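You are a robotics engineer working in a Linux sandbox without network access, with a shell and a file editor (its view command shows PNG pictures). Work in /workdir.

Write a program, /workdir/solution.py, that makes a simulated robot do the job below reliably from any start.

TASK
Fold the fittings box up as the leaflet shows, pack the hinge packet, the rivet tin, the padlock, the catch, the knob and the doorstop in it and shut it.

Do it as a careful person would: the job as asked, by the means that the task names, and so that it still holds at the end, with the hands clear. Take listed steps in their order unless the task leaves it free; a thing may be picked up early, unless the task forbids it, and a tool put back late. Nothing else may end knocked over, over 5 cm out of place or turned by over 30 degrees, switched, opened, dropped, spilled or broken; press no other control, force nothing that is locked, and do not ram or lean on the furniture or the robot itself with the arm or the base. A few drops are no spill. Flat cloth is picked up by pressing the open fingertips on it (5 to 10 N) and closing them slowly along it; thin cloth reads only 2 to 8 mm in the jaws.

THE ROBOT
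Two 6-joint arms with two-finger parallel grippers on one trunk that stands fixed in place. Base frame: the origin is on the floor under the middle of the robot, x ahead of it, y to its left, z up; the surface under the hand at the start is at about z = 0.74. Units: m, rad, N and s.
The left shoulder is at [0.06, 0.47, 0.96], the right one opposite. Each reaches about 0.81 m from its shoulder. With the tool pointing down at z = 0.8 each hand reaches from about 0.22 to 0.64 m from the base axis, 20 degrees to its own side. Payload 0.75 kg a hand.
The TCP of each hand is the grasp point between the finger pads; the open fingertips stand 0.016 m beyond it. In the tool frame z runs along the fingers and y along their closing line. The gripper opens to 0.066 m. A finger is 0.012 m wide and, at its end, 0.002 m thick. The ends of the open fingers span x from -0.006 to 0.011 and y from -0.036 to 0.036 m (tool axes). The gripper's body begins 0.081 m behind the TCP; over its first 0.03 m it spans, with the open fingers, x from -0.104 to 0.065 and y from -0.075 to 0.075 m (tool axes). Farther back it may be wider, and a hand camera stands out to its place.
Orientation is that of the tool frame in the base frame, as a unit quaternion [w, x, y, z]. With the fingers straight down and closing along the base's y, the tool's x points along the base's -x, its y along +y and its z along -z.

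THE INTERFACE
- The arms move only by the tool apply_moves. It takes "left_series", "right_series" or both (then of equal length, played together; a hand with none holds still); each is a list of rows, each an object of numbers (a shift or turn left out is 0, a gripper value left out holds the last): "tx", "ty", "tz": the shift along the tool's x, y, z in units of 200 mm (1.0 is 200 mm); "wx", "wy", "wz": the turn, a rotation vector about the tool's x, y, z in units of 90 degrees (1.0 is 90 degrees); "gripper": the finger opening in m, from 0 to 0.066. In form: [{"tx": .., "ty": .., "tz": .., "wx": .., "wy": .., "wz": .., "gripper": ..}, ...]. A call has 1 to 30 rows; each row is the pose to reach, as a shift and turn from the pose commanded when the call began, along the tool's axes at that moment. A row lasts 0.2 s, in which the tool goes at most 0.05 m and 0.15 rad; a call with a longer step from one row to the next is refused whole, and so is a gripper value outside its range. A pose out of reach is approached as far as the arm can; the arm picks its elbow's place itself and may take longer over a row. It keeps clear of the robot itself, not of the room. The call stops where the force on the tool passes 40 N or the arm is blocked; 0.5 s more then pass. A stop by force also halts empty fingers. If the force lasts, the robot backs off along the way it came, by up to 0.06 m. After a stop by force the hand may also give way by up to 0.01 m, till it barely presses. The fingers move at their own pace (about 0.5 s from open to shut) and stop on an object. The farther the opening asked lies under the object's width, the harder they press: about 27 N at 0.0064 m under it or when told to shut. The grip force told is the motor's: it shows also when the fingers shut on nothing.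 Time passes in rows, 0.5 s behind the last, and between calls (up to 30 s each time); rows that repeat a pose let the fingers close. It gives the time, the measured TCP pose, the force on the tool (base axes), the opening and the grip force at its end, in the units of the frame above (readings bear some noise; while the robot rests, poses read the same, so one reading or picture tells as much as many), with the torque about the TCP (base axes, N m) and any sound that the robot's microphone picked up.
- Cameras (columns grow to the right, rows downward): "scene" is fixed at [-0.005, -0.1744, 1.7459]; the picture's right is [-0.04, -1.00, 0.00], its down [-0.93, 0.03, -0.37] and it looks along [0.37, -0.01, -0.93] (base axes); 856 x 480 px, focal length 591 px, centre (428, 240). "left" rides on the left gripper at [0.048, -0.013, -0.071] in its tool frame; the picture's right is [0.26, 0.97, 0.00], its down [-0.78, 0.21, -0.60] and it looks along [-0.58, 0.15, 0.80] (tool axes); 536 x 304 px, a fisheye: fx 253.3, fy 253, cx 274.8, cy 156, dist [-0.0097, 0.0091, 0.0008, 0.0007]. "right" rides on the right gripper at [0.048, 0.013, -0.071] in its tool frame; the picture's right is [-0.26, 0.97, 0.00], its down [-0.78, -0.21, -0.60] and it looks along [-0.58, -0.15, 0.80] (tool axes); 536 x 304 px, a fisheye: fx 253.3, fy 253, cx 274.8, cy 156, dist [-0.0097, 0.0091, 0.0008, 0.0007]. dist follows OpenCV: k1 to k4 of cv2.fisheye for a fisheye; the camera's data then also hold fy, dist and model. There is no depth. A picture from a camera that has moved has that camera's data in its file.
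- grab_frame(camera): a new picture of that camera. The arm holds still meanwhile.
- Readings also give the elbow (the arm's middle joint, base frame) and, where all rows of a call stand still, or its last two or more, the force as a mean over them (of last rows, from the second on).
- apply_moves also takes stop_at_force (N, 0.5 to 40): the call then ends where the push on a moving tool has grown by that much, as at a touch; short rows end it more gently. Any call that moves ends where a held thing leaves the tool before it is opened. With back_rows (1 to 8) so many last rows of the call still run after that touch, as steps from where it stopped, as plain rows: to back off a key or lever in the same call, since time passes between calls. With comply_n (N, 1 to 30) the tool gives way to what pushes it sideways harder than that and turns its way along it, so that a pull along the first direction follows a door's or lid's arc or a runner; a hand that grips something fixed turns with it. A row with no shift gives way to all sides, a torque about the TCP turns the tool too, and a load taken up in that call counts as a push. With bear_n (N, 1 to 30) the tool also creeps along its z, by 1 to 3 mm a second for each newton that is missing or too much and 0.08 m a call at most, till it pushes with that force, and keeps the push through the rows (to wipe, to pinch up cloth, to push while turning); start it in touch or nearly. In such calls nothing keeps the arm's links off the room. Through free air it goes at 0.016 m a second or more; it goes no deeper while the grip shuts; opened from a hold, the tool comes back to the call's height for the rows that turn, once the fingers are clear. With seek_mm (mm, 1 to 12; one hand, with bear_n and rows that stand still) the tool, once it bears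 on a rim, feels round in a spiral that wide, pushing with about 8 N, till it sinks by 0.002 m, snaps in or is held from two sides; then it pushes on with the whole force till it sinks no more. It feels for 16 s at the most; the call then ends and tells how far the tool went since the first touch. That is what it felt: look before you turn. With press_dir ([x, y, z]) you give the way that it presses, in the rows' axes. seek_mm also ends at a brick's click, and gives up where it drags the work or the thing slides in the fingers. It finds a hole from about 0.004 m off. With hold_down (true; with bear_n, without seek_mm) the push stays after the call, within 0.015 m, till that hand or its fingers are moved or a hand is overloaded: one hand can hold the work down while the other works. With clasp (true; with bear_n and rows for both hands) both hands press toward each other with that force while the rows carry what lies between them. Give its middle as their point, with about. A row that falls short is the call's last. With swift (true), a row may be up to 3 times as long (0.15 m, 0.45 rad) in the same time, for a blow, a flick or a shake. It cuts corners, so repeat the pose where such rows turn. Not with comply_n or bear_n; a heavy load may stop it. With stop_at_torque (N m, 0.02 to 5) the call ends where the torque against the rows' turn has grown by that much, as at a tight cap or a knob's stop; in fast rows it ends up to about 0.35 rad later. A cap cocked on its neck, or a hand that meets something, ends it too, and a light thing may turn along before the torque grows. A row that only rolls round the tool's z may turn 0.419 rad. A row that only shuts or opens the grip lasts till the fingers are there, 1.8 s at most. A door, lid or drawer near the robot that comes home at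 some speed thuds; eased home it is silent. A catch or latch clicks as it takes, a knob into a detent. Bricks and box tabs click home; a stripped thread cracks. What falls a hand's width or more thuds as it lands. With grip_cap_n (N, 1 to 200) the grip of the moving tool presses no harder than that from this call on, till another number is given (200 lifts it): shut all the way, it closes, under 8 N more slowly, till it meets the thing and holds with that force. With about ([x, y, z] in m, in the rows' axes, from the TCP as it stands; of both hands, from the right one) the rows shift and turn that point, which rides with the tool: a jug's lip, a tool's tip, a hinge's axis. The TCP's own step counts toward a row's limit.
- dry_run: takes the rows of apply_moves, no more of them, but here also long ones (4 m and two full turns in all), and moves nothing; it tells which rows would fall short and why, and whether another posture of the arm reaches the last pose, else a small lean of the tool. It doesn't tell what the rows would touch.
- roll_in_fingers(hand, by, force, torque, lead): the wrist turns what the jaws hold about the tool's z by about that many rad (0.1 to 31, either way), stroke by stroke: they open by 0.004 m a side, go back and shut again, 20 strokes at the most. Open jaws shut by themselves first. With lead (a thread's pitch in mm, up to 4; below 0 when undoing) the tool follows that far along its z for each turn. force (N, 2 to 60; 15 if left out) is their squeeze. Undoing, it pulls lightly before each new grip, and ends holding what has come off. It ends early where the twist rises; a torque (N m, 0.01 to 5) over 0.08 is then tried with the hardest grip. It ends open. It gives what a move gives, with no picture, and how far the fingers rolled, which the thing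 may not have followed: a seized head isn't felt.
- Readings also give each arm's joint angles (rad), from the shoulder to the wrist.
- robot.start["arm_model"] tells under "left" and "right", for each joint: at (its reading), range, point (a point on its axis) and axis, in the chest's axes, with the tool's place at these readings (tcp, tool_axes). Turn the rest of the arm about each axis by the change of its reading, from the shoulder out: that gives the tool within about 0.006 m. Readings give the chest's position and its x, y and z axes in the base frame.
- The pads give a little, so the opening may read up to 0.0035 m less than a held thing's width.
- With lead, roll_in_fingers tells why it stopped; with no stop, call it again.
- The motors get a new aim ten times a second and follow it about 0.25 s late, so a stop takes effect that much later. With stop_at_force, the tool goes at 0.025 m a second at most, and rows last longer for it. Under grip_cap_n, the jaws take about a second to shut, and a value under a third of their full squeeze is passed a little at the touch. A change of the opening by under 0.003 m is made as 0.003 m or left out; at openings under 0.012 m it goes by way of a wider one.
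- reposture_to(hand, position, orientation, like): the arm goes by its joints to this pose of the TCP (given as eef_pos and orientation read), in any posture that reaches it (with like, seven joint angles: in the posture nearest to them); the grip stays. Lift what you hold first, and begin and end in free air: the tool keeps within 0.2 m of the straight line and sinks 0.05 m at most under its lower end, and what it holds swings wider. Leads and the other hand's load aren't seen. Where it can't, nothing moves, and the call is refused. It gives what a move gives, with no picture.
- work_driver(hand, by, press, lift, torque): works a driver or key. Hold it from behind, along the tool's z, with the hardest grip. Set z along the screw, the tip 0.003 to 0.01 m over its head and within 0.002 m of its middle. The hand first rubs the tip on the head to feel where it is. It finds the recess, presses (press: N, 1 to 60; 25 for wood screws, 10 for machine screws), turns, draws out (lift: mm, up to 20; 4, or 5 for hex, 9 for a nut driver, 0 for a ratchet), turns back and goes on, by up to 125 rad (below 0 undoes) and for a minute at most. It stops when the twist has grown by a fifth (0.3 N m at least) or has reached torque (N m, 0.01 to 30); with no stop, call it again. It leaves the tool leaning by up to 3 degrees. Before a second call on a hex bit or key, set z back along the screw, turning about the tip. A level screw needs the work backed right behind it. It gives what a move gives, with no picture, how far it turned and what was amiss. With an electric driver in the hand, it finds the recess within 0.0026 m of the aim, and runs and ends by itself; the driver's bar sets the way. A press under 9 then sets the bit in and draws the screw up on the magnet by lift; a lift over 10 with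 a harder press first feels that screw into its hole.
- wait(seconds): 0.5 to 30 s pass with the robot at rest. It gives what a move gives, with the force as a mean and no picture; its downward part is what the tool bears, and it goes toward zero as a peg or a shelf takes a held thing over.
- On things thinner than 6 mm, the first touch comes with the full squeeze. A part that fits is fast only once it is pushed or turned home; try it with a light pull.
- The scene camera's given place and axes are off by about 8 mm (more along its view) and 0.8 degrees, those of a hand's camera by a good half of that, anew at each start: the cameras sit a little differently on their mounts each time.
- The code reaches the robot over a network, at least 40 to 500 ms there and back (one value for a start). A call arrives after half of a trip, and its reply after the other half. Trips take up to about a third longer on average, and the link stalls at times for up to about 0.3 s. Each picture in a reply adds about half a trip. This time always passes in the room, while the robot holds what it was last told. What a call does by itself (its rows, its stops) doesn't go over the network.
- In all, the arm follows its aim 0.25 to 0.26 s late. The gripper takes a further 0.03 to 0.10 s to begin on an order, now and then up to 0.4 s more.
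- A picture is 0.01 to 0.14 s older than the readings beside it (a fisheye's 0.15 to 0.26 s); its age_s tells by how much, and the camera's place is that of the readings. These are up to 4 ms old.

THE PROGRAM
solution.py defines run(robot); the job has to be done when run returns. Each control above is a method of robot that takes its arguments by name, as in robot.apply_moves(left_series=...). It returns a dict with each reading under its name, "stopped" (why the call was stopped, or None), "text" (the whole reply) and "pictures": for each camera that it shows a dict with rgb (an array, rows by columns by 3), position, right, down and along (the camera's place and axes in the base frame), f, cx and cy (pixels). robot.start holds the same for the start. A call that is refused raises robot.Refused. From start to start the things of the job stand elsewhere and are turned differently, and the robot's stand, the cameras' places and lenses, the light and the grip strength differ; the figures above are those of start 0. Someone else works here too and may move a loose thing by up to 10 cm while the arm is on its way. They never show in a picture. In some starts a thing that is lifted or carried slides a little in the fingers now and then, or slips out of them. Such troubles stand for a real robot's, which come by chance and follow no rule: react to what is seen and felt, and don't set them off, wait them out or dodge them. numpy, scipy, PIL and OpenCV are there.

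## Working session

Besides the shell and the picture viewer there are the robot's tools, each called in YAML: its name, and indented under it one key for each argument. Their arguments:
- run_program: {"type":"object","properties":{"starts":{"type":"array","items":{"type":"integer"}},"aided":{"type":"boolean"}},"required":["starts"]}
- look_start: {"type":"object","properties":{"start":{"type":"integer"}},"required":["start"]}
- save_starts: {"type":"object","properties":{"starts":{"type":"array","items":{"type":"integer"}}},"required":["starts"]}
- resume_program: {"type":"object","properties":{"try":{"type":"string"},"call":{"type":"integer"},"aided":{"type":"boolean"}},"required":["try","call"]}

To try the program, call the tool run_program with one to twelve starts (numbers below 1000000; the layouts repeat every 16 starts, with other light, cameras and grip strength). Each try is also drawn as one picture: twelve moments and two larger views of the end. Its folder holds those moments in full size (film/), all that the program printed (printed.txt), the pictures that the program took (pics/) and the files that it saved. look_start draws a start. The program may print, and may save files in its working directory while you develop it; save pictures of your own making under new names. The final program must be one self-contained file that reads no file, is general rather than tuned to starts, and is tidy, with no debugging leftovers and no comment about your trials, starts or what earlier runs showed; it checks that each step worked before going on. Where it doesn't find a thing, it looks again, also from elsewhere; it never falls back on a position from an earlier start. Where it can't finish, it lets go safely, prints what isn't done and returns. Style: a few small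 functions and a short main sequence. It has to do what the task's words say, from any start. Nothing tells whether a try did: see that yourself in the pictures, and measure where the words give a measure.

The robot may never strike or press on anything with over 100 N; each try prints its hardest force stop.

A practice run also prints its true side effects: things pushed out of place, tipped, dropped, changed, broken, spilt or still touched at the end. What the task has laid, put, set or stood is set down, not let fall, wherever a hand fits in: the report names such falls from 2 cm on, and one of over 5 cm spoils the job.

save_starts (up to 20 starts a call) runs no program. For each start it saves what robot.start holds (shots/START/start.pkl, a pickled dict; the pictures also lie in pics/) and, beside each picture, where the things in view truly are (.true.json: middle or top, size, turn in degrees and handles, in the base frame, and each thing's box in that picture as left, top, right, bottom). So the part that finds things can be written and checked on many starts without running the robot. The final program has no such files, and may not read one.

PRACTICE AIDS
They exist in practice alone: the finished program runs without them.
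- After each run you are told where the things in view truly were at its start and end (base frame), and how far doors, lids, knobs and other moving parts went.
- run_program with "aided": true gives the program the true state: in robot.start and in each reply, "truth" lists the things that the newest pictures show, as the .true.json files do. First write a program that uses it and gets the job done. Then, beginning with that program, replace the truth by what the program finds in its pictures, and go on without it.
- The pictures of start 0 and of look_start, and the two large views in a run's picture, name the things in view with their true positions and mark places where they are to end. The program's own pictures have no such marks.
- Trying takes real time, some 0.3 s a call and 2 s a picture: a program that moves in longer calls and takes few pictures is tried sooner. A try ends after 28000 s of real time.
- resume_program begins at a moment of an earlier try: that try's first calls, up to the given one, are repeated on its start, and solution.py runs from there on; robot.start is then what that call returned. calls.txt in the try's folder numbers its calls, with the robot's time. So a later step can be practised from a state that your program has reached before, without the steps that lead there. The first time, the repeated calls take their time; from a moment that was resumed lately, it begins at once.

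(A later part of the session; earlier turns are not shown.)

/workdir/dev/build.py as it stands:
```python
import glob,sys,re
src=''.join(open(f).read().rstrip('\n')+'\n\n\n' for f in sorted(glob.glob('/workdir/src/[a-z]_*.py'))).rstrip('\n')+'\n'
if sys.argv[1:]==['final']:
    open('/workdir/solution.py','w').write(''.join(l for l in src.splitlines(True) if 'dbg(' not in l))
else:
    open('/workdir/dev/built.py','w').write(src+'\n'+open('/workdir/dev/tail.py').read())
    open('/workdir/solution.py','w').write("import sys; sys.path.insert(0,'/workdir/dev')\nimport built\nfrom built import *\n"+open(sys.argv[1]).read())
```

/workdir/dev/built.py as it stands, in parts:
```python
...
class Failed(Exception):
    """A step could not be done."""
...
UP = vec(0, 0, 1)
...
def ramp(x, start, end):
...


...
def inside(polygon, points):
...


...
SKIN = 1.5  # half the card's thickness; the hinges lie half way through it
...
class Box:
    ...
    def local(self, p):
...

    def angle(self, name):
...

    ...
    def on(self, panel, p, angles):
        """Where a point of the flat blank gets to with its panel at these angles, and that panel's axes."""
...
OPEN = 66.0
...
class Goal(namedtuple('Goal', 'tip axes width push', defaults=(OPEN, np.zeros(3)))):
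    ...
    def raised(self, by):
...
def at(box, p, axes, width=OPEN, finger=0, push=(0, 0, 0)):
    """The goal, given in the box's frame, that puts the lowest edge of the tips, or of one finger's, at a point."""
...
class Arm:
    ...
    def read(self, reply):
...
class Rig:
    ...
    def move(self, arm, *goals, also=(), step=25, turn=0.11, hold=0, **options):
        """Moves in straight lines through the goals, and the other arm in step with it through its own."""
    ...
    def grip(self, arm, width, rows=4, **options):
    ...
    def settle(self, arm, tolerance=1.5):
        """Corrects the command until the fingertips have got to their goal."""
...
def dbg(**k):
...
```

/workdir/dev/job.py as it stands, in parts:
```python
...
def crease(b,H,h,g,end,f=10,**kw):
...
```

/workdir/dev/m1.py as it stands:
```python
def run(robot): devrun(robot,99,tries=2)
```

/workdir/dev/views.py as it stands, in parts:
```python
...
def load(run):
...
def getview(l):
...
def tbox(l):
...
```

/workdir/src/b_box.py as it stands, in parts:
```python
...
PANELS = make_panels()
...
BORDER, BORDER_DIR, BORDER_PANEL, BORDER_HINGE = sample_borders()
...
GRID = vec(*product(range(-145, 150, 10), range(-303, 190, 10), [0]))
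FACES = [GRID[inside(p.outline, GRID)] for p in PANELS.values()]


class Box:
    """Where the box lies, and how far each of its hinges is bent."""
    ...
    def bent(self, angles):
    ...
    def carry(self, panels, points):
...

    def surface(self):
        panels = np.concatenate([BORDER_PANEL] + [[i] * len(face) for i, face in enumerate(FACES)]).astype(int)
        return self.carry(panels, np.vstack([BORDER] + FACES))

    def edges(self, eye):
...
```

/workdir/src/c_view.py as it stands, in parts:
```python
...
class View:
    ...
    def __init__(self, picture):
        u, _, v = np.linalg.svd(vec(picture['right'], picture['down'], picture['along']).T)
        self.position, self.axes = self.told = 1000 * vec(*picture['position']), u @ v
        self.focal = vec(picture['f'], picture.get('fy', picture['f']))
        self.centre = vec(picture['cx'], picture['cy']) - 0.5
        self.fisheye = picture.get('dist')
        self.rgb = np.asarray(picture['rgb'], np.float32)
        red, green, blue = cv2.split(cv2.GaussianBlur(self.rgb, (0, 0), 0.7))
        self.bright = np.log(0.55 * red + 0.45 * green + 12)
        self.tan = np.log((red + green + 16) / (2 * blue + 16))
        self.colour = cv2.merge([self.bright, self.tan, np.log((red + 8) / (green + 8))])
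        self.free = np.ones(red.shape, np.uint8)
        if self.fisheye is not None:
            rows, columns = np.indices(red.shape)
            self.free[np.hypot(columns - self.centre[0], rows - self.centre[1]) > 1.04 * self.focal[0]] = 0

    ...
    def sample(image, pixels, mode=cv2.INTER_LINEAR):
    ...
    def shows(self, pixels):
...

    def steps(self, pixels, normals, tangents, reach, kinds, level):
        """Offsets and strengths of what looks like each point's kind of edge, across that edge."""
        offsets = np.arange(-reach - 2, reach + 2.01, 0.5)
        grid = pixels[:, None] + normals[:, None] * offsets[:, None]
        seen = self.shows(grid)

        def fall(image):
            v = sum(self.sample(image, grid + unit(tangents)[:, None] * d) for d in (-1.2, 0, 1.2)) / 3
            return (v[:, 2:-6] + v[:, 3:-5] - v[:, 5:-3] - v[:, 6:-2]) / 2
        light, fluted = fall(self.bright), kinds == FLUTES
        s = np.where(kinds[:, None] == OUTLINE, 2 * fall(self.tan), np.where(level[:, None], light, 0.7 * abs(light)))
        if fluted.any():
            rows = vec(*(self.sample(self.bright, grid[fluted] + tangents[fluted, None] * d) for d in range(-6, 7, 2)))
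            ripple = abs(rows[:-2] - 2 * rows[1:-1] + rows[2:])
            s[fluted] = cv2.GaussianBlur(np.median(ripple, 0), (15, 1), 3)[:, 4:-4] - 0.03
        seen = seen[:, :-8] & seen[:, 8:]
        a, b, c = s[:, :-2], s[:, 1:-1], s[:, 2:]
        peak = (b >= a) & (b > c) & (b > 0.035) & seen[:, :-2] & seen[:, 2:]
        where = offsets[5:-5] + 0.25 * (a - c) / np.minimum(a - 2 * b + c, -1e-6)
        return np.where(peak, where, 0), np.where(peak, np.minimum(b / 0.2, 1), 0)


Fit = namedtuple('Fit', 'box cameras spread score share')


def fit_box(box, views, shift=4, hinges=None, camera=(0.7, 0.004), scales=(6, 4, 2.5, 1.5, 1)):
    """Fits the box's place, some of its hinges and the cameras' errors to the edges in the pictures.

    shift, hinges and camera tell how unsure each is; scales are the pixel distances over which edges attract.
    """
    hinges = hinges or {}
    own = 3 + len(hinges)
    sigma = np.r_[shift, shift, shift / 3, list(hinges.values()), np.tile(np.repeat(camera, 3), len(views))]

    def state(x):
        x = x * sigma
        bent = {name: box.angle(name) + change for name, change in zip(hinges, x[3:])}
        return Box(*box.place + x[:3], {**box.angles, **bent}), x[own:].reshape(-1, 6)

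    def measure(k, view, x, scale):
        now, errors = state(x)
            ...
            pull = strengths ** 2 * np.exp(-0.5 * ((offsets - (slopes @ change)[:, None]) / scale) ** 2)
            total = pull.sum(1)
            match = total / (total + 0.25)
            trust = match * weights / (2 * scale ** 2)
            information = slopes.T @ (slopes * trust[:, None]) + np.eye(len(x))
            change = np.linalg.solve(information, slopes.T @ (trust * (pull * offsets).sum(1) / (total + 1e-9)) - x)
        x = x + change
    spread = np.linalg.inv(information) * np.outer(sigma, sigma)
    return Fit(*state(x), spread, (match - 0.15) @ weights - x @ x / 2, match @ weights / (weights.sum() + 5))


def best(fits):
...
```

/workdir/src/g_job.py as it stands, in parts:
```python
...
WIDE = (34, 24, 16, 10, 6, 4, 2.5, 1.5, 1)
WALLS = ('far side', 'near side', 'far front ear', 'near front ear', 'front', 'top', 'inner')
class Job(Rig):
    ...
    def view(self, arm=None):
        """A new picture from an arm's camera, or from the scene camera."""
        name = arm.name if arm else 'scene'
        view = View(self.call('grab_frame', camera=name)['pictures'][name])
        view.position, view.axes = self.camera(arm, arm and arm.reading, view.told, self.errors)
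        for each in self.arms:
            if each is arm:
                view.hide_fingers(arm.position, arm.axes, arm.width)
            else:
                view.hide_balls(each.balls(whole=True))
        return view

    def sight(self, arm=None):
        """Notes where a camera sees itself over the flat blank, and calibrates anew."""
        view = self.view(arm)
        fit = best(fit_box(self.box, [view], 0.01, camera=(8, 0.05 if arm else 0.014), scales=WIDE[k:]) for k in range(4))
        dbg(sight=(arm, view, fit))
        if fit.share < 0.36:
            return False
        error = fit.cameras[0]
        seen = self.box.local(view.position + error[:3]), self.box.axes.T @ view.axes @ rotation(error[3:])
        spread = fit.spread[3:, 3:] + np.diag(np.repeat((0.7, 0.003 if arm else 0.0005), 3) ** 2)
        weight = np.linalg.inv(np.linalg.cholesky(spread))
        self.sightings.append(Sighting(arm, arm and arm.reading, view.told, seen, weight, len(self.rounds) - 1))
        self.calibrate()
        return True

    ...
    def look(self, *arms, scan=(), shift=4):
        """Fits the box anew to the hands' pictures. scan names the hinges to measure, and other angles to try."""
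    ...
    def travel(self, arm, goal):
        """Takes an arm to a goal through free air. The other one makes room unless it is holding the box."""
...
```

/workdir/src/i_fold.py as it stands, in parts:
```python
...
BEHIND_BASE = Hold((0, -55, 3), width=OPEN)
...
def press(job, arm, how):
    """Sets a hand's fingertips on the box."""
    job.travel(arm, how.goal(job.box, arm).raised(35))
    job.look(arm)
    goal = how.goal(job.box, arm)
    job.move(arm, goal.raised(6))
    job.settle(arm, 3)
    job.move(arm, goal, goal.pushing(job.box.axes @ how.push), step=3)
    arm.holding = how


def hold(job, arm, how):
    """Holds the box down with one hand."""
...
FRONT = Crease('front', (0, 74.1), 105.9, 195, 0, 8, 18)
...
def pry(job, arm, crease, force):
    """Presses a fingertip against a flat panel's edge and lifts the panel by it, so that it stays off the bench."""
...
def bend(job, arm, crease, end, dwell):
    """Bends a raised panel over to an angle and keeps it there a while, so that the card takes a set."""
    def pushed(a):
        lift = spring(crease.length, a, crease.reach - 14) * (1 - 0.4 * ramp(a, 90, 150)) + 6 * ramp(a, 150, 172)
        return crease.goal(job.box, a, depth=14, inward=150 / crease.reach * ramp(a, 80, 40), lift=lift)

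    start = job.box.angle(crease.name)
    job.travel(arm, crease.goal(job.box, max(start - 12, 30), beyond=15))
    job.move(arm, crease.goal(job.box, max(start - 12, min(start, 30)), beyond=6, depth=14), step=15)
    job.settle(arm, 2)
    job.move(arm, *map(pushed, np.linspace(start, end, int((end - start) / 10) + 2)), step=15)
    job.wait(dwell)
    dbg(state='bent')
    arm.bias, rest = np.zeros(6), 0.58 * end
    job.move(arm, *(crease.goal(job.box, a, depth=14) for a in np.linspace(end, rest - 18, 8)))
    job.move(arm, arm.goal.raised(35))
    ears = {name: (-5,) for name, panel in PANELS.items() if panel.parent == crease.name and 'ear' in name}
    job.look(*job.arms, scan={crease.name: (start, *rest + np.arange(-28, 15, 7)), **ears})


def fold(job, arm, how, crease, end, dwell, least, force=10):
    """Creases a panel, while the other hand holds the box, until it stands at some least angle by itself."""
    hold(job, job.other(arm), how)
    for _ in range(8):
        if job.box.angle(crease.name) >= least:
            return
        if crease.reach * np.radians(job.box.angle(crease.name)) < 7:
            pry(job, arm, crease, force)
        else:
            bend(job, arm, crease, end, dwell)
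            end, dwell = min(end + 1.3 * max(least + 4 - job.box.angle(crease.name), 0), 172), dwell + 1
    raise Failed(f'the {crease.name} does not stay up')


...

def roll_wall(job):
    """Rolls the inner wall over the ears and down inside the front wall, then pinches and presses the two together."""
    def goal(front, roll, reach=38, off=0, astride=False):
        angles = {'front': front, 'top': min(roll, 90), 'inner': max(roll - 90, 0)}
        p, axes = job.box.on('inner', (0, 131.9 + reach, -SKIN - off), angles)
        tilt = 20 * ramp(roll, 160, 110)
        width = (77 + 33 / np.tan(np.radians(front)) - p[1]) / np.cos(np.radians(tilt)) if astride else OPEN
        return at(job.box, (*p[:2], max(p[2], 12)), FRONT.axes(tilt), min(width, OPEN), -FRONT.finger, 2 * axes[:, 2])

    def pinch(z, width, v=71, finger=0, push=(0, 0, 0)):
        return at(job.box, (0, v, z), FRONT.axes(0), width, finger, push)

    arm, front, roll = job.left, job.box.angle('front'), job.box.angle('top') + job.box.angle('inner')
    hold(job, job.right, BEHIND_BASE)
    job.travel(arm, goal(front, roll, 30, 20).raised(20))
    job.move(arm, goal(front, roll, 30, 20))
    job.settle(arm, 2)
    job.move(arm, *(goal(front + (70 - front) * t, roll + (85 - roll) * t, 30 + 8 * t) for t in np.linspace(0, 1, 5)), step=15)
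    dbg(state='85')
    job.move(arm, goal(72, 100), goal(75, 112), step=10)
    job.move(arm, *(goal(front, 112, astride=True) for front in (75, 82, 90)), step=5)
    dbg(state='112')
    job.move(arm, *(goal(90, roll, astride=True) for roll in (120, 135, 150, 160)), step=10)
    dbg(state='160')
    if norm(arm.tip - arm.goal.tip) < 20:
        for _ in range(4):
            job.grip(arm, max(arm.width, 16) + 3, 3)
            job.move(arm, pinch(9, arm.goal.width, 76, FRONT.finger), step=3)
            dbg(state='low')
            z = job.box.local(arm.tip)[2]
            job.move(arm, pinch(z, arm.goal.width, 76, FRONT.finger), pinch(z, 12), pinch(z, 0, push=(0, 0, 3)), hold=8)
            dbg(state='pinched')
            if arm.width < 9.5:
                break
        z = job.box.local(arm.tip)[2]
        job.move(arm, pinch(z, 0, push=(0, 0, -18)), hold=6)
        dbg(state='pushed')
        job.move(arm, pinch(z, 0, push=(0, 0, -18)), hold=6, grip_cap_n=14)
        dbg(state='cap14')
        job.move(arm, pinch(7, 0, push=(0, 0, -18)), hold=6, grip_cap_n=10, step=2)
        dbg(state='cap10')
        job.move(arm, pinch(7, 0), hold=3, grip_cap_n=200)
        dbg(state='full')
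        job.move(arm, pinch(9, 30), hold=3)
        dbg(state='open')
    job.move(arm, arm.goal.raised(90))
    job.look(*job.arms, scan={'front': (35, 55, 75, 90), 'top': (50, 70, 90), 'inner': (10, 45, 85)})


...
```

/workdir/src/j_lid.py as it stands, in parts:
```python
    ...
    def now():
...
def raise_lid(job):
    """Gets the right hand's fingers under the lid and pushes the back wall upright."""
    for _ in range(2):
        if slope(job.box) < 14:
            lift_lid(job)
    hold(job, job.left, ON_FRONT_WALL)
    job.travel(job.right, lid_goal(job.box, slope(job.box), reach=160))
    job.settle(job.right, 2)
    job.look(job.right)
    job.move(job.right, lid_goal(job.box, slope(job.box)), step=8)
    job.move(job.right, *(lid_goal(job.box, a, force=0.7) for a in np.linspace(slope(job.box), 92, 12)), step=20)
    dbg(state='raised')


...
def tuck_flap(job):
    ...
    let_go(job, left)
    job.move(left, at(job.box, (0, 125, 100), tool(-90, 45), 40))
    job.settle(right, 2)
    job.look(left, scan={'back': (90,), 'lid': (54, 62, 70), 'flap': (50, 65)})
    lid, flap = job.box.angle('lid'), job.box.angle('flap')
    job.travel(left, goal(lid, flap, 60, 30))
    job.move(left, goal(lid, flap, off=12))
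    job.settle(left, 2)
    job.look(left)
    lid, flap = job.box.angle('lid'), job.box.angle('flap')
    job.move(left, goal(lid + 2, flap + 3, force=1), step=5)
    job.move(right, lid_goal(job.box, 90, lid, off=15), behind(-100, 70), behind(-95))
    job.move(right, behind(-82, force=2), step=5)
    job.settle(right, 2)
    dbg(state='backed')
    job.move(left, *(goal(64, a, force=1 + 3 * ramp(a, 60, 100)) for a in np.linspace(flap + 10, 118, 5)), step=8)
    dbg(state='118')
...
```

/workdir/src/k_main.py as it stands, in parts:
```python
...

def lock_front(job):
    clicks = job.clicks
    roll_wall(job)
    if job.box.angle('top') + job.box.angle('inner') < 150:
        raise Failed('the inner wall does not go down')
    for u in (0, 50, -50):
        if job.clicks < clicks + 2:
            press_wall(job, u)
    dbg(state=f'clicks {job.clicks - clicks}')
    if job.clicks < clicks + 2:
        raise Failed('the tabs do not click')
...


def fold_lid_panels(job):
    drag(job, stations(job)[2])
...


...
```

View /workdir/tmp/a.png

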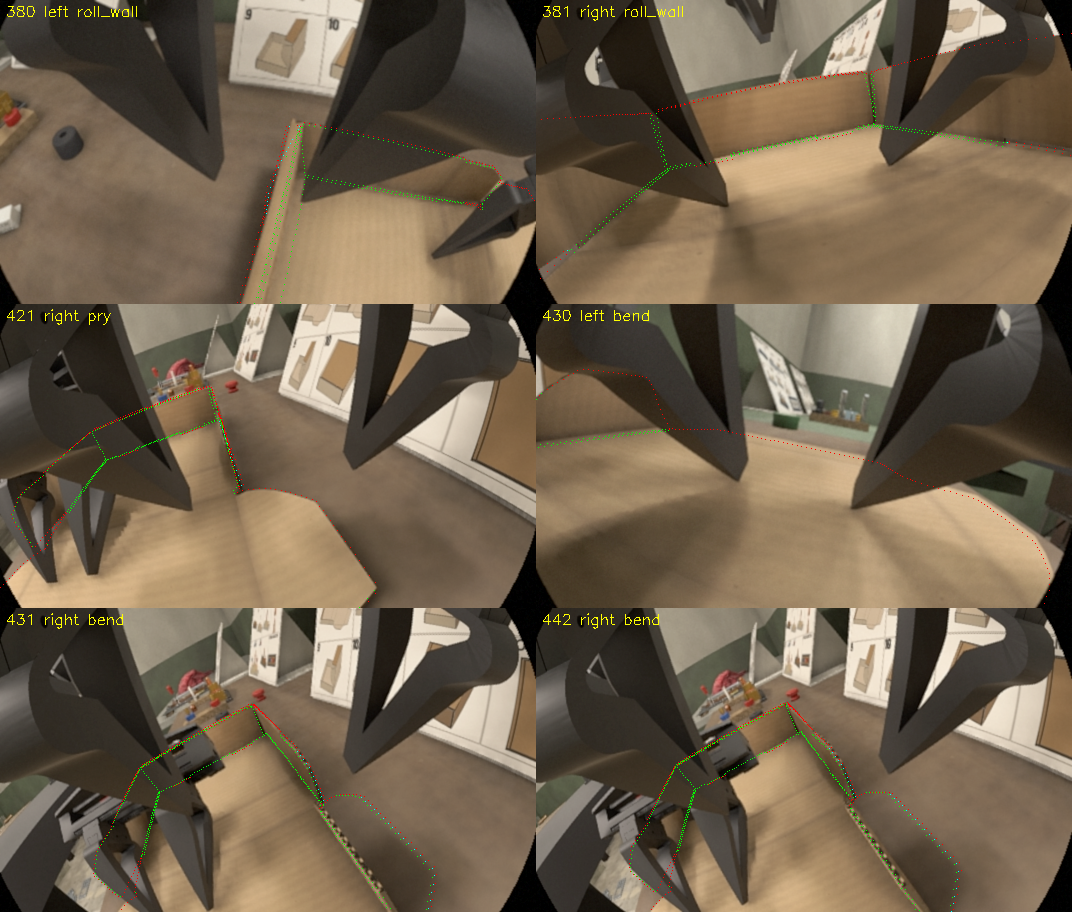

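```bash
cd /workdir && python3 - <<'E'
def sub(f,a,b,n=1):
    s=open(f).read(); assert s.count(a)>=1,(f,a); open(f,'w').write(s.replace(a,b) if n==0 else s.replace(a,b,n))
sub('src/c_view.py',"""        self.fisheye = picture.get('dist')
""","""        self.fisheye, self.doubt = picture.get('dist'), (0.7, 0.004)  # doubt: of the camera's place and axes
""")
sub('src/c_view.py',"hinges=None, camera=(0.7, 0.004), scales","hinges=None, scales")
sub('src/c_view.py',"shift, hinges and camera tell how unsure each is;","shift and hinges tell how unsure each is;")
sub('src/c_view.py',"np.tile(np.repeat(camera, 3), len(views))]","np.repeat([view.doubt for view in views], 3)]")
sub('src/g_job.py',"""        fit = best(fit_box(self.box, [view], 0.01, camera=(8, 0.05 if arm else 0.014), scales=WIDE[k:]) for k in range(4))
""","""        view.doubt = 8, 0.05 if arm else 0.014
        fit = best(fit_box(self.box, [view], 0.01, scales=WIDE[k:]) for k in range(4))
""")
sub('src/g_job.py',"""        for each in self.arms:
            if each is arm:""","""        if arm and arm.holding:
            view.doubt = 2, 0.02
        for each in self.arms:
            if each is arm:""")
sub('src/i_fold.py',"""    job.move(arm, arm.goal.raised(35))
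    ears =""","""    job.move(arm, arm.goal.raised(35))
    if rest > 70:  # an upright panel is best seen from inside
        job.travel(arm, at(job.box, crease.point - 35 * crease.outward + UP * 85, crease.axes(-8)))
    ears =""")
s=open('src/i_fold.py').read()
a=s.index("def roll_wall(job):")
s=s[:a]+'''def roll_wall(job):
    """Rolls the inner wall over the ears and down inside, while the other finger pushes the front wall upright."""
    def goal(front, roll, reach=38, off=0, astride=False):
        angles = {'front': front, 'top': min(roll, 90), 'inner': max(roll - 90, 0)}
        p, axes = job.box.on('inner', (0, 131.9 + reach, -SKIN - off), angles)
        tilt = 20 * ramp(roll, 160, 110)
        width = (77 + 33 / np.tan(np.radians(front)) - p[1]) / np.cos(np.radians(tilt)) if astride else OPEN
        return at(job.box, (0, *p[1:]), FRONT.axes(tilt), min(width, OPEN), -FRONT.finger, 2 * axes[:, 2])

    arm, front, roll = job.left, job.box.angle('front'), job.box.angle('top') + job.box.angle('inner')
    hold(job, job.right, BEHIND_BASE)
    if roll < 90:
        job.travel(arm, goal(front, roll, 30, 20).raised(20))
        job.move(arm, goal(front, roll, 30, 20))
        job.settle(arm, 2)
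        job.move(arm, *(goal(*way) for way in np.linspace((front, roll, 30), (70, 85, 38), 5)), step=15)
        dbg(state='85')
        job.move(arm, goal(72, 100), goal(75, 112), step=10)
    else:
        job.travel(arm, goal(front, roll, astride=True).raised(30))
        job.move(arm, goal(front, roll, astride=True), step=10)
    job.move(arm, *(goal(front, 112, astride=True) for front in (75, 82, 90)), step=5)
    dbg(state='112')
    job.move(arm, *(goal(90, roll, astride=True) for roll in (120, 135, 150, 160)), step=10)
    dbg(state='160')


def seat_tabs(job):
    """Pinches the inner wall against the front wall and drags it down until both tabs have clicked into their slots."""
    def goal(z, width, push=0):
        return at(job.box, (0, max(76, 70 + width / 2) - width / 2, z), FRONT.axes(0), width, push=(0, 0, push))

    arm, clicks = job.left, job.clicks
    for _ in range(4):
        if job.clicks >= clicks + 2 or arm.width > 38:
            break
        width = max(arm.width, 15) + 3
        job.grip(arm, width, 3, grip_cap_n=200)
        job.move(arm, goal(11, width), step=3)
        dbg(state='low')
        z = job.box.local(arm.tip)[2]
        job.move(arm, goal(z, width), goal(z, 12), goal(z, 0, 3), hold=8)
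        dbg(state='pinched')
        if arm.width < 10.5:
            job.move(arm, goal(z, 0, -18), hold=2)
            job.move(arm, goal(z - 2, 0, -18), hold=8, grip_cap_n=10)
            dbg(state='dragged')
    job.move(arm, goal(15, max(arm.width + 10, 30)), hold=3, grip_cap_n=200)
    job.move(arm, arm.goal.raised(90))
    return job.clicks >= clicks + 2
'''
open('src/i_fold.py','w').write(s)
s=open('src/k_main.py').read()
a=s.index("def lock_front(job):"); b=s.index("def fold_lid_panels")
s=s[:a]+'''def lock_front(job):
    roll_wall(job)
    job.locked = seat_tabs(job)
    if not job.locked:
        job.look(*job.arms, scan={'front': (40, 55, 90), 'top': (50, 70), 'inner': (10, 55, 105)})
        raise Failed('the tabs do not click')
    job.box.angles.update(dict.fromkeys(WALLS, 90), top=80, inner=100)


'''+s[b:]
open('src/k_main.py','w').write(s)
sub('src/j_lid.py',"""    job.look(arm)
    job.move(arm, goal(*now(), 35))""","""    job.look(arm, scan={'flap': ()})
    job.move(arm, goal(*now(), 35))""")
sub('src/j_lid.py',"""    job.look(job.right)
""","""    job.look(job.right, scan={'back': ()})
""")
sub('src/j_lid.py',"""    job.look(left)
    lid, flap""","""    job.look(left, scan={'lid': (), 'flap': ()})
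    lid, flap""")
E
python3 dev/build.py dev/m1.py
```

```text
(no output)
```

resume_program:
  try: "064_start3"
  call: 352
  aided: true

```text
start 3: the program ran to its end; ended at 1112 s after 285 calls; force stops 0; side effects: order box lid is still touched; picture: runs/069_start3/film.png
truly, at the start (base frame, m): fittings box middle [0.431, 0.046, 0.741], turned 175.0 degrees; hinge packet middle [0.342, -0.304, 0.75], turned -164.0 degrees; fittings box inside top [0.431, 0.045, 0.743], turned 175.0 degrees; rivet tin middle [0.45, -0.361, 0.75], turned 37.0 degrees; padlock middle [0.686, -0.288, 0.748], turned 63.0 degrees; catch middle [0.304, 0.286, 0.748], turned -53.0 degrees; knob middle [0.542, 0.375, 0.752], turned 35.0 degrees; doorstop middle [0.468, 0.294, 0.751], turned -63.0 degrees; fittings box right front ear middle [0.318, 0.157, 0.741], turned to -0.0 degrees (shut 90.0, open 0.0); fittings box inner wall middle [0.445, 0.203, 0.741], turned to -0.0 degrees (shut 90.0, open 0.0); fittings box wall top middle [0.442, 0.174, 0.741], turned to -0.0 degrees (shut 90.0, open 0.0); fittings box front wall middle [0.44, 0.146, 0.741], turned to -0.0 degrees (shut 90.0, open 0.0); fittings box right lid wing middle [0.302, -0.14, 0.741], turned to 0.0 degrees (shut 90.0, open 0.0); fittings box lid middle [0.413, -0.147, 0.741], turned to 0.0 degrees (shut 90.0, open 0.0); fittings box right back ear middle [0.3, -0.041, 0.741], turned to 0.0 degrees (shut 90.0, open 0.0); fittings box right side middle [0.309, 0.058, 0.741], turned to 0.0 degrees (shut 90.0, open 0.0)
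truly, at the end (base frame, m): fittings box middle [0.407, 0.099, 0.742], turned 180.0 degrees; hinge packet middle [0.559, -0.323, 0.75], turned -179.0 degrees; rivet tin middle [0.45, -0.361, 0.75], turned 37.0 degrees; padlock middle [0.686, -0.288, 0.748], turned 63.0 degrees; catch middle [0.335, 0.36, 0.748], turned -45.0 degrees; knob middle [0.542, 0.375, 0.752], turned 35.0 degrees; doorstop middle [0.445, 0.346, 0.751], turned -64.0 degrees; fittings box lid middle [0.406, -0.096, 0.741], turned to 0.1 degrees (shut 90.0, open 0.0); fittings box left lid wing middle [0.496, -0.099, 0.761], turned to 97.3 degrees (shut 90.0, open 0.0); fittings box back wall middle [0.406, -0.001, 0.741], turned to -0.1 degrees (shut 90.0, open 0.0); fittings box right lid wing middle [0.319, -0.099, 0.76], turned to 103.6 degrees (shut 90.0, open 0.0); fittings box left back ear middle [0.504, -0.001, 0.767], turned to -0.3 degrees (shut 90.0, open 0.0); fittings box lid flap middle [0.406, -0.186, 0.742], turned to 0.9 degrees (shut 90.0, open 0.0); fittings box right back ear middle [0.301, 0.001, 0.767], turned to -17.9 degrees (shut 90.0, open 0.0); fittings box left side middle [0.504, 0.099, 0.767], turned to 88.8 degrees (shut 90.0, open 0.0); fittings box right side middle [0.31, 0.099, 0.767], turned to 89.1 degrees (shut 90.0, open 0.0)
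truly, parts that move: fittings box right front ear turns from 90 (shut) to 0 (open) degrees: -0 at the start, -0 to 90.4 on the way, 89.6 at the end; fittings box inner wall turns from 90 (shut) to 0 (open) degrees: -0 at the start, -0 to 103.4 on the way, 97.6 at the end; fittings box wall top turns from 90 (shut) to 0 (open) degrees: -0 at the start, -0 to 97.4 on the way, 81.5 at the end; fittings box front wall turns from 90 (shut) to 0 (open) degrees: -0 at the start, -0 to 89.7 on the way, 89.5 at the end; fittings box right lid wing turns from 90 (shut) to 0 (open) degrees: 0 at the start, 0 to 172 on the way, 103.6 at the end; fittings box lid turns from 90 (shut) to 0 (open) degrees: 0 at the start, 0 to 0.1 on the way, 0.1 at the end; fittings box right back ear turns from 90 (shut) to 0 (open) degrees: 0 at the start, -18.1 to 0 on the way, -17.9 at the end; fittings box right side turns from 90 (shut) to 0 (open) degrees: 0 at the start, 0 to 89.4 on the way, 89.1 at the end
Trouble: the near wing does not stay up
Trouble: the near wing does not stay up
stopped in step 6
```

```bash
cd /workdir; for r in runs/069*; do echo $r; cat $r/log.txt | sed -e 's/ T=80 I=99//; s/ nbe=-18//' | cut -c1-200; done
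```

```text
runs/069_start3
restored /workdir/runs/068_start3/log.txt 5
==== step 5 call 352 t646 cpu0 17:58 locking the front wall
357 t654 state 85 [398  42   1] F=76 T=71 I=5 fs=75 ns=81 ffe=93 nfe=87 l[ 2 90 59]e[1 6 0]w66 r[ -7 -49   5]e[-2  1 -1]w66
360 t658 state 112 [398  42   1] F=83 T=84 I=33 fs=75 ns=81 ffe=93 nfe=89 l[ 7 63 36]e[6 7 3]w48 r[ -6 -49   5]e[-2  1 -1]w66
362 t660 state 160 [398  42   1] F=89 T=97 I=62 fs=90 ns=81 ffe=90 nfe=90 l[ 6 68 23]e[5 2 5]w24 r[ -7 -49   6]e[-2  1 -1]w66
365 t663 state low [398  42   1] F=89 T=97 I=63 fs=90 ns=81 ffe=90 nfe=90 l[ 2 67 17]e[ 1 -4  5]w28 r[ -7 -49   6]e[-2  1 -1]w66
367 t666 state pinched [396  44   2] F=90 T=77 I=103 fs=90 ns=81 ffe=90 nfe=90 l[ 2 72 20]e[-2 -4  2]w8 r[ -7 -49   6]e[-3  2 -1]w66
   !! 370 heard: click, click
370 t671 state dragged [395  45   3] F=90 T=82 I=99 fs=90 ns=81 ffe=90 nfe=90 l[-3 71  7]e[-9 -3 -9]w9 r[ -7 -50   6]e[-3  3  0]w66
==== step 6 call 373 t675 cpu1 17:59 the wings and the flap
377 t684 look l press 0.37 [394  44   3] [-1.8 -1.  -0.4]
382 t693 look r press 0.48 [392  47   3] [-2.8  1.9 -0.3]
386 t698 state dragged [401  92   2] T=82 I=98 l[  1 -28   5]e[0 6 1]w50 r[  -7 -193    3]e[ 1 -1 -1]w50
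391 t701 look lr drag 0.44 [398  92   2] [-3.5  0.5 -0.2]
394 t710 look l press 0.49 [397  89   2] [-4.8 -1.7  0.2]
403 t722 look r pry 0.49 [398  93   2] [-3.6  1.7 -0.3]
406 t728 state 23 [405  88   0] T=82 I=98 fw=25 l[ -33 -182    9]e[-2 -1  3]w41 r[  95 -202   24]e[-4 -8  1]w66
408 t731 state pried [405  88   0] T=82 I=98 fw=38 l[ -33 -182    9]e[-2 -1  3]w41 r[  91 -202   32]e[-4 -8  1]w66
411 t732 look r pry 0.48 [400  89   1] [-4.7  1.3  0.6] fw=14/16
416 t742 state bent [405  88   0] T=82 I=98 fw=172 l[ -34 -182    8]e[-3 -1  2]w40 r[  48 -201   13]e[-1 -2 -3]w28
422 t747 look lr bend 0.39 [402  89   0] [-2.6  0.6  0.1] fw=97/98
426 t756 look l press 0.46 [404  86   0] [-1.3 -1.6  0.1]
435 t768 look r pry 0.50 [401  92   0] [-2.5  2.6  0.1]
438 t774 state 23 [404  93   0] T=82 I=98 fw=98 l[  28 -187    9]e[-2  1  2]w39 r[ -75 -211   30]e[28 -9  5]w66
440 t777 state pried [404  94   0] T=82 I=98 fw=98 l[  27 -187    8]e[-3  2  2]w39 r[ -73 -211   37]e[25 -7  3]w66
443 t779 look r pry 0.47 [400  96   0] [-4.2  1.9  0. ] nw=3/3
449 t784 look r pry 0.50 [400  96   0] [-4.3  2.4  0.1]
452 t790 state 23 [404  95   0] T=82 I=98 fw=98 nw=25 l[  28 -186    8]e[-2  3  2]w39 r[-102 -201   24]e[ 2 -1 -1]w66
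454 t793 state pried [405  95   0] T=82 I=98 fw=98 nw=37 l[  28 -186    8]e[-1  3  2]w40 r[ -98 -201   33]e[ 3 -1 -1]w66
457 t794 look r pry 0.45 [401  97   0] [-3.7  1.9  0.1] nw=16/15
462 t804 state bent [407  94   0] T=82 I=98 fw=98 nw=172 l[  28 -186    9]e[1 3 2]w40 r[ -55 -199   13]e[ 1 -1 -1]w29
468 t810 look lr bend 0.42 [404  96   0] [-3.5  2.  -0.2] nw=59/97
473 t821 state bent [407  94   0] T=82 I=98 fw=98 nw=172 l[  28 -186    9]e[1 3 2]w40 r[ -52 -202   13]e[ 3 -4 -1]w30
479 t827 look lr bend 0.44 [404  96   0] [-3.   1.8 -0.1] nw=67/102
484 t839 state bent [407  94   0] T=82 I=98 fw=98 nw=172 l[  29 -186    9]e[2 3 2]w40 r[ -51 -203   13]e[ 3 -5 -1]w30
490 t845 look lr bend 0.43 [405  96   0] [-2.   1.6  0.4] nw=52/103
495 t858 state bent [407  94   0] T=82 I=98 fw=98 nw=172 l[  29 -186    9]e[2 3 3]w40 r[ -50 -204   14]e[ 1 -5 -1]w29
501 t864 look lr bend 0.45 [405  96   0] [-2.4  1.6  0.2] nw=44/104
506 t878 state bent [407  95   0] T=82 I=98 fw=98 nw=172 l[  29 -187    9]e[2 3 3]w40 r[ -51 -204   13]e[ 1 -4 -1]w29
512 t884 look lr bend 0.44 [405  95   0] [-3.   0.4  0.4] nw=41/104
517 t900 state bent [408  95   0] T=82 I=98 fw=98 nw=172 l[  28 -187    9]e[2 3 3]w40 r[ -50 -205   14]e[ 2 -5  0]w30
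523 t906 look lr bend 0.44 [405  96   0] [-2.5  0.6  0.2] nw=42/104
523 t906 FAILED the near wing does not stay up ['fold_lid_panels:1637', 'fold:1353'] l[  28 -187    9]e[2 3 3]w40 r[ -56 -199   93]e[3 1 6]w66
530 t924 look S attempt 0.47 [401 104  -1] [-4.6  6.6 -0.8] nw=82/104
532 t934 look l press 0.36 [401  95   0] [-4.5 -2.1  0.1] nw=77/104
538 t941 look l press 0.43 [404  93   0] [-1.8 -1.5  0. ] nw=79/104
547 t958 state bent [406  97   0] T=82 I=98 fw=98 nw=172 l[  27 -184    8]e[-2  0  2]w40 r[ -50 -210   14]e[ 2 -5 -1]w30
553 t964 look lr bend 0.41 [403  98   0] [-3.   0.5 -0.3] nw=66/104
560 t976 state bent [406  97   0] T=82 I=98 fw=97 nw=172 l[  27 -184    8]e[-2  0  2]w40 r[ -52 -205   14]e[ 3 -5 -1]w31
566 t982 look lr bend 0.43 [403  98   0] [-2.9  1.1 -0.3] nw=61/104
573 t996 state bent [406  97   0] T=82 I=98 fw=97 nw=172 l[  27 -184    8]e[-2  1  2]w40 r[ -52 -204   14]e[ 3 -5 -1]w30
579 t1002 look lr bend 0.40 [403  98   0] [-3.   1.3 -0.3] nw=54/104
584 t1015 state bent [406  98   0] T=82 I=98 fw=97 nw=172 l[  27 -185    8]e[-1  1  2]w40 r[ -53 -204   13]e[ 2 -4 -1]w29
590 t1021 look lr bend 0.42 [403  99   0] [-3.1  1.  -0.5] nw=48/104
596 t1037 state bent [406  98   0] T=82 I=98 fw=97 nw=172 l[  27 -184    8]e[-1  1  2]w40 r[ -51 -205   14]e[ 4 -6 -1]w31
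602 t1043 look lr bend 0.42 [404  99   0] [-1.9  0.9  0.2] nw=40/104
607 t1058 state bent [406  98   0] T=82 I=98 fw=97 nw=172 l[  27 -184    8]e[-1  2  2]w40 r[ -50 -205   14]e[ 2 -5  0]w30
613 t1064 look lr bend 0.43 [404  99   0] [-2.3  1.1  0. ] nw=35/104
618 t1081 state bent [406  98   0] T=82 I=98 fw=97 nw=172 l[  27 -184    8]e[-1  2  2]w40 r[ -49 -205   14]e[ 4 -5  0]w31
624 t1087 look lr bend 0.41 [403 100   0] [-2.6  1.6 -0.4] nw=62/104
631 t1106 state bent [406  99   0] T=82 I=98 fw=97 nw=172 l[  27 -184    8]e[-1  2  2]w40 r[ -53 -203   13]e[ 2 -3 -1]w30
637 t1112 look lr bend 0.42 [403 100  -1] [-3.5  1.2 -0.7] nw=54/104
637 t1112 FAILED the near wing does not stay up ['fold_lid_panels:1637', 'fold:1353'] l[  26 -185    8]e[-1  2  2]w40 r[ -60 -199   93]e[2 1 5]w66
```

```bash
cd /workdir && python3 dev/views.py 069_start3 421,422,467,468,478,479 2
```

```text
(no output)
```

View /workdir/tmp/a.png

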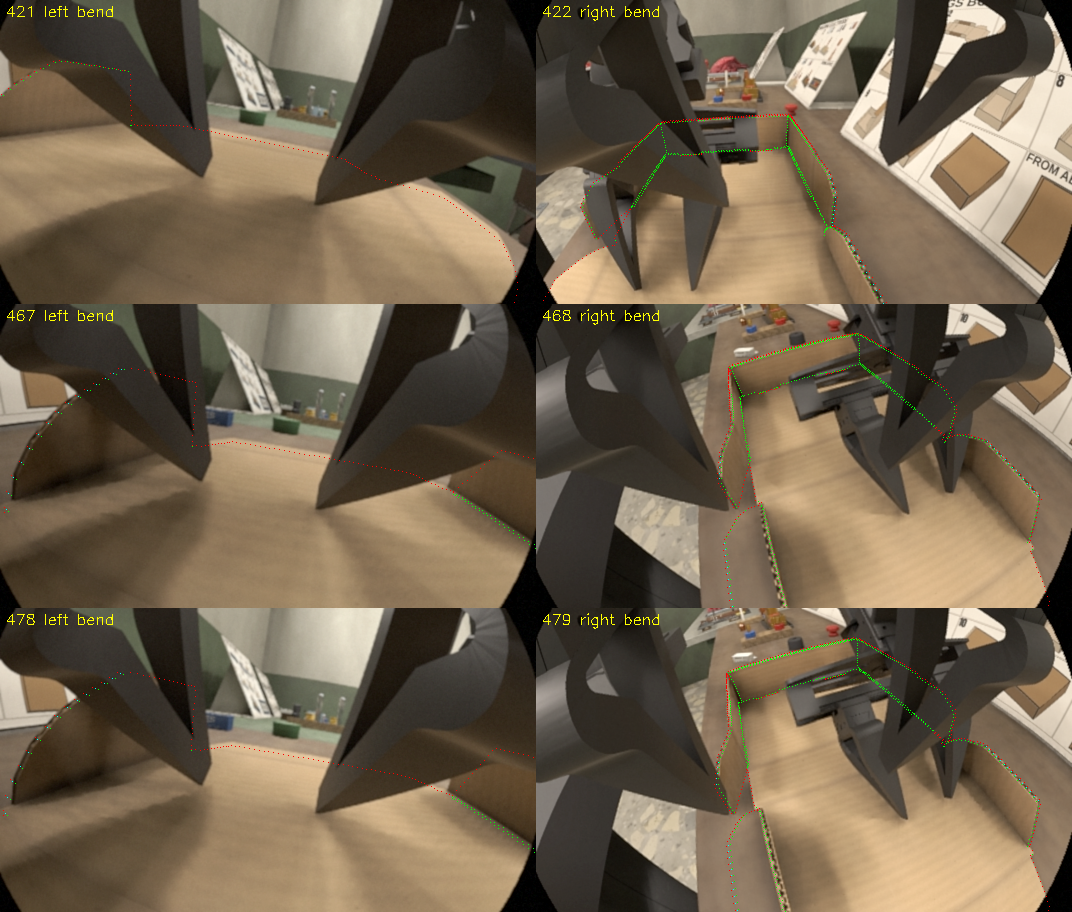

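```bash
cd /workdir && cat dev/ev5.py; cat dev/lib.py | head -60
```

```text
from views import *
import itertools
rng=np.random.default_rng(0)
def groups(run):
    L=load(run); G={}
    for l in L:
        if 'group' in l and l['cam']!='scene': G.setdefault(l['group'],[]).append(l)
    return list(G.values())
def look(box,views,scan,shift=4):
    guesses=[box.bent(dict(zip(scan,a))) for a in product(*scan.values())]
    loose={**{n:3 for n,a in box.angles.items() if abs(a)>2},**dict.fromkeys(scan,7)}
    if len(guesses)>3:
        rough=[fit_box(g,views,shift,dict.fromkeys(scan,7),scales=(6,2.5)) for g in guesses]
        guesses=[f.box for f in sorted(rough,key=lambda f:-f.score)[:3]]
    return best(fit_box(g,views,shift,loose,scales=(6,3,1.5,1)) for g in guesses)
if __name__=='__main__':
  E=[]
  for run in sys.argv[1:]:
    last=None
    for g in groups(run):
        h=g[-1].get('hinge')
        if not h: continue
        names=[h[0]] if isinstance(h,tuple) else list(h); t=tbox(g[-1])
        if len(names)>1 or t.angle(names[0])<25: continue
        key=(names[0],round(t.angle(names[0])/2))
        if key==last: continue
        last=key
        box=Box(*g[-1]['fit'][0],{n:(a+rng.normal()*2 if abs(a)>2 else 0) for n,a in t.angles.items()})
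        n=names[0]; scan={n:t.angle(n)+rng.uniform(-3,3)+np.arange(-35,22,7)}
        out=[]
        for gs in [g]+([[x] for x in g] if len(g)>1 else []):
            f=look(box,[getview(l) for l in gs],scan); out.append(f'{f.box.angle(n)-t.angle(n):5.1f} ({f.share:.2f})')
        print(run,g[-1]['n'],n,round(t.angle(n)),*out)
import glob,json,pickle,sys,time
def dbg(*a,**k): LAST.update(k)
LAST={}
exec(''.join(open(f).read() for f in sorted(glob.glob('/workdir/src/[a-z]_*.py'))))
np.set_printoptions(suppress=True,linewidth=200,precision=2)
TRUE={'front':'front wall','top':'wall top','inner':'inner wall','back':'back wall','lid':'lid','flap':'lid flap','far side':'left side','near side':'right side','far front ear':'left front ear','near front ear':'right front ear','far back ear':'left back ear','near back ear':'right back ear','far wing':'left lid wing','near wing':'right lid wing'}
def loadpic(f):
    d=json.load(open(f[:-3]+'json')); d['rgb']=cv2.imread(f)[...,::-1].copy(); return d
def overlay(view,box,err=np.zeros(6),k=1,mask=True):
    im=np.clip(255*(view.rgb[...,::-1]/255)**0.8,0,255).astype(np.uint8)
    if mask: im[view.free==0,0]=140
    im=cv2.resize(im,None,fx=k,fy=k,interpolation=cv2.INTER_CUBIC)
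    if box is not None:
        ids,pl,out=box.edges(view.position+err[:3]); px=view.pixels(box.carry(BORDER_PANEL[ids],pl),err)
        for p,o in zip(px,out):
            if abs(p).max()<2000: cv2.circle(im,tuple(((p+0.5)*k-0.5).round().astype(int).tolist()),1 if k>1 else 0,[(0,255,0),(0,0,255),(255,255,0)][o],-1)
    return cv2.rotate(im,cv2.ROTATE_180) if view.fisheye is not None else im
def sheet(T,cols,f='/workdir/tmp/a.png'):
    h=max(t.shape[0] for t in T); w=max(t.shape[1] for t in T); T=[cv2.copyMakeBorder(t,0,h-t.shape[0],0,w-t.shape[1],0) for t in T]
    while len(T)%cols: T.append(T[0]*0)
    cv2.imwrite(f,np.vstack([np.hstack(T[i:i+cols]) for i in range(0,len(T),cols)]))
def label(im,s): cv2.putText(im,s,(5,16),0,0.5,(0,255,255),1); return im
```

```bash
cd /workdir && python3 - <<'E'
def sub(f,a,b,n=1):
    s=open(f).read(); assert s.count(a)>=1,(f,a); open(f,'w').write(s.replace(a,b) if n==0 else s.replace(a,b,n))
sub('src/b_box.py','''FACES = [GRID[inside(p.outline, GRID)] for p in PANELS.values()]
''','''FACE_PANEL, FACE = zip(*((i, point) for i, p in enumerate(PANELS.values()) for point in GRID[inside(p.outline, GRID)]))
''')
sub('src/b_box.py','''    def surface(self):
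        panels = np.concatenate([BORDER_PANEL] + [[i] * len(face) for i, face in enumerate(FACES)]).astype(int)
        return self.carry(panels, np.vstack([BORDER] + FACES))
''','''    def faces(self):
        return self.carry([*FACE_PANEL], vec(*FACE))

    def surface(self):
        return np.vstack([self.carry(BORDER_PANEL, BORDER), self.faces()])
''')
sub('src/c_view.py','''    def steps(self,''','''    def doubts(self, points, error):
        """How many of some points that should show card are less tan than most of them are."""
        pixels = self.pixels(points, error)
        tan = self.sample(self.tan, pixels)[self.shows(pixels)]
        return ramp(np.median(tan) - tan, 0.05, 0.12).sum() if len(tan) else 0

    def steps(self,''')
sub('src/c_view.py','''    return Fit(*state(x), spread, (match - 0.15) @ weights - x @ x / 2, match @ weights / (weights.sum() + 5))
''','''    box, errors = state(x)
    stray = sum(view.doubts(box.faces(), error) for view, error in zip(views, errors))
    score = (match - 0.15) @ weights - x @ x / 2 - STRAY[0] * stray
    return Fit(box, errors, spread, score, match @ weights / (weights.sum() + 5))
''')
sub('src/c_view.py',"Fit = namedtuple(","STRAY = [0.4]\nFit = namedtuple(")
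E
cat > dev/ev6.py <<'E'
from views import *
rng=np.random.default_rng(0)
def groups(run):
    L=load(run); G={}
    for l in L:
        if 'group' in l and l['cam']!='scene': G.setdefault(l['group'],[]).append(l)
    return list(G.values())
for run in sys.argv[1:]:
    last=None
    for g in groups(run):
        h=g[-1].get('hinge')
        if not h or isinstance(h,tuple): continue
        n=list(h)[0]; t=tbox(g[-1])
        if t.angle(n)<25 or n in('top','inner') or 'top' in h: continue
        key=(n,round(t.angle(n)/3))
        if key==last: continue
        last=key
        box=Box(*g[-1]['fit'][0],{k:(a+rng.normal()*2 if abs(a)>2 else 0) for k,a in t.angles.items()})
        views=[getview(l) for l in g]
        if len(g)>1:
            for v,l in zip(views,g):
                if l['arms'][l['cam']]['tip'][2]<BENCH+12 or 52<l['arms'][l['cam']]['tip'][2]-BENCH<60: v.doubt=(2,0.02)
        res=[]
        for a in t.angle(n)+rng.uniform(-3,3)+np.arange(-49,22,7):
            STRAY[0]=0; f=fit_box(box.bent({n:a}),views,4,{**{k:3 for k,x in box.angles.items() if x},n:7},scales=(6,3,1.5,1))
            st=sum(v.doubts(f.box.faces(),e) for v,e in zip(views,f.cameras)); res.append((f.box.angle(n)-t.angle(n),f.score,st))
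        res=np.array(res); ok=abs(res[:,0])<7; out=[]
        for w in(0,0.3,0.6):
            s=res[:,1]-w*res[:,2]; out.append(f"{res[s.argmax(),0]:6.1f} m{(s[ok].max() if ok.any() else -99)-(s[~ok].max() if (~ok).any() else -99):5.1f}")
        print(run,g[-1]['n'],n,round(t.angle(n)),*out,f'stray {res[:,2].min():.0f}',flush=True)
E
cd dev && (python3 ev6.py 069_start3 068_start3 064_start3 064_start8 > /tmp/e1 & python3 ev6.py 062_start0 062_start3 062_start5 062_start8 064_start5 > /tmp/e2; wait; cat /tmp/e1 /tmp/e2)
```

```text
069_start3 422 far wing 98   -0.0 m  3.2   -0.0 m  7.7   -0.0 m 12.3 stray 5
069_start3 468 near wing 97  -57.3 m-16.0  -57.3 m -8.7  -57.3 m -1.3 stray 3
069_start3 479 near wing 102  -53.6 m -7.9   -2.4 m  0.6   -2.4 m  9.2 stray 4
069_start3 501 near wing 104  -53.7 m -9.8  -53.7 m -3.1    0.9 m  3.6 stray 5
068_start3 431 far wing 98  -42.4 m -8.0  -42.4 m -0.3    0.8 m  8.0 stray 9
068_start3 442 far wing 102    0.5 m  0.4    0.5 m  8.4    0.5 m 16.3 stray 7
068_start3 462 far wing 104  -51.7 m -2.3    0.5 m  6.4    0.5 m 15.0 stray 9
064_start3 142 far side 81   -2.0 m 39.6   -2.0 m 53.4   -1.8 m 59.5 stray 1
064_start3 229 near side 86   -3.2 m 20.1   -3.2 m 34.3   -3.2 m 40.8 stray 6
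064_start3 252 far side 82   -2.1 m 46.5   -2.1 m 62.0   -2.1 m 63.0 stray 2
064_start3 262 near side 89   -0.4 m 12.5   -4.1 m 22.7   -4.1 m 27.6 stray 5
064_start3 297 near front ear 80   -1.0 m 16.8   -1.0 m 17.4   -1.0 m 17.9 stray 4
064_start3 307 far front ear 81   -0.7 m 14.1   -0.7 m 17.2   -0.7 m 20.3 stray 4
064_start3 339 front 51    1.3 m 53.8    1.3 m 60.6    1.3 m 64.5 stray 6
064_start8 178 far side 83   -1.0 m 34.4   -1.0 m 40.3   -1.0 m 40.3 stray 1
064_start8 300 near side 86   -3.1 m 10.8   -3.1 m 17.8   -3.1 m 23.6 stray 5
064_start8 334 near front ear 82   -0.6 m 13.7   -0.6 m 13.5   -0.6 m 13.2 stray 1
064_start8 344 far front ear 81   -0.6 m 13.0   -0.6 m 14.6   -0.6 m 16.1 stray 5
064_start8 375 front 51    1.2 m 59.4    1.2 m 84.0    1.2 m 91.5 stray 7
062_start3 158 far side 88   -1.5 m 41.1   -1.5 m 59.0   -1.5 m 58.5 stray 3
062_start3 168 far side 96    0.2 m 23.3    0.0 m 40.6    0.0 m 51.0 stray 1
062_start5 155 far side 93   -1.6 m 16.3   -1.6 m 39.9   -1.6 m 63.5 stray 4
062_start5 166 far side 96   -0.4 m 40.2   -0.4 m 66.7   -0.4 m 76.7 stray 4
064_start5 198 far side 82   -2.1 m 50.2   -2.1 m 66.0   -2.1 m 69.1 stray 3
064_start5 341 far side 86   -1.3 m 42.3   -1.3 m 56.4   -1.3 m 57.4 stray 4
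```

```bash
cd /workdir && python3 - <<'E'
def sub(f,a,b,n=1):
    s=open(f).read(); assert s.count(a)>=1,(f,a); open(f,'w').write(s.replace(a,b) if n==0 else s.replace(a,b,n))
sub('src/c_view.py',"STRAY = [0.4]\n","")
sub('src/c_view.py',"STRAY[0] * stray","0.8 * stray")
sub('src/c_view.py',"def doubts(self","def strays(self")
sub('src/c_view.py',"view.doubts(","view.strays(")
sub('src/i_fold.py',"crease.point - 35 * crease.outward + UP * 85, crease.axes(-8)","crease.point - 80 * crease.outward + UP * 85, crease.upright")
sub('src/i_fold.py','''    for _ in range(8):
        if job.box.angle(crease.name) >= least:
            return
        if crease.reach * np.radians(job.box.angle(crease.name)) < 7:
            pry(job, arm, crease, force)
        else:
            bend(job, arm, crease, end, dwell)
            end, dwell = min(end + 1.3 * max(least + 4 - job.box.angle(crease.name), 0), 172), dwell + 1
    raise''','''    slack = -4
    for _ in range(9):
        angle = job.box.angle(crease.name)
        if angle >= least - slack:
            return
        if crease.reach * np.radians(angle) < 7:
            pry(job, arm, crease, force)
        else:
            bend(job, arm, crease, min(end + 1.5 * (slack + 4), 172), dwell)
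            slack += 4
    raise''')
E
python3 dev/build.py dev/m1.py
```

```text
(no output)
```

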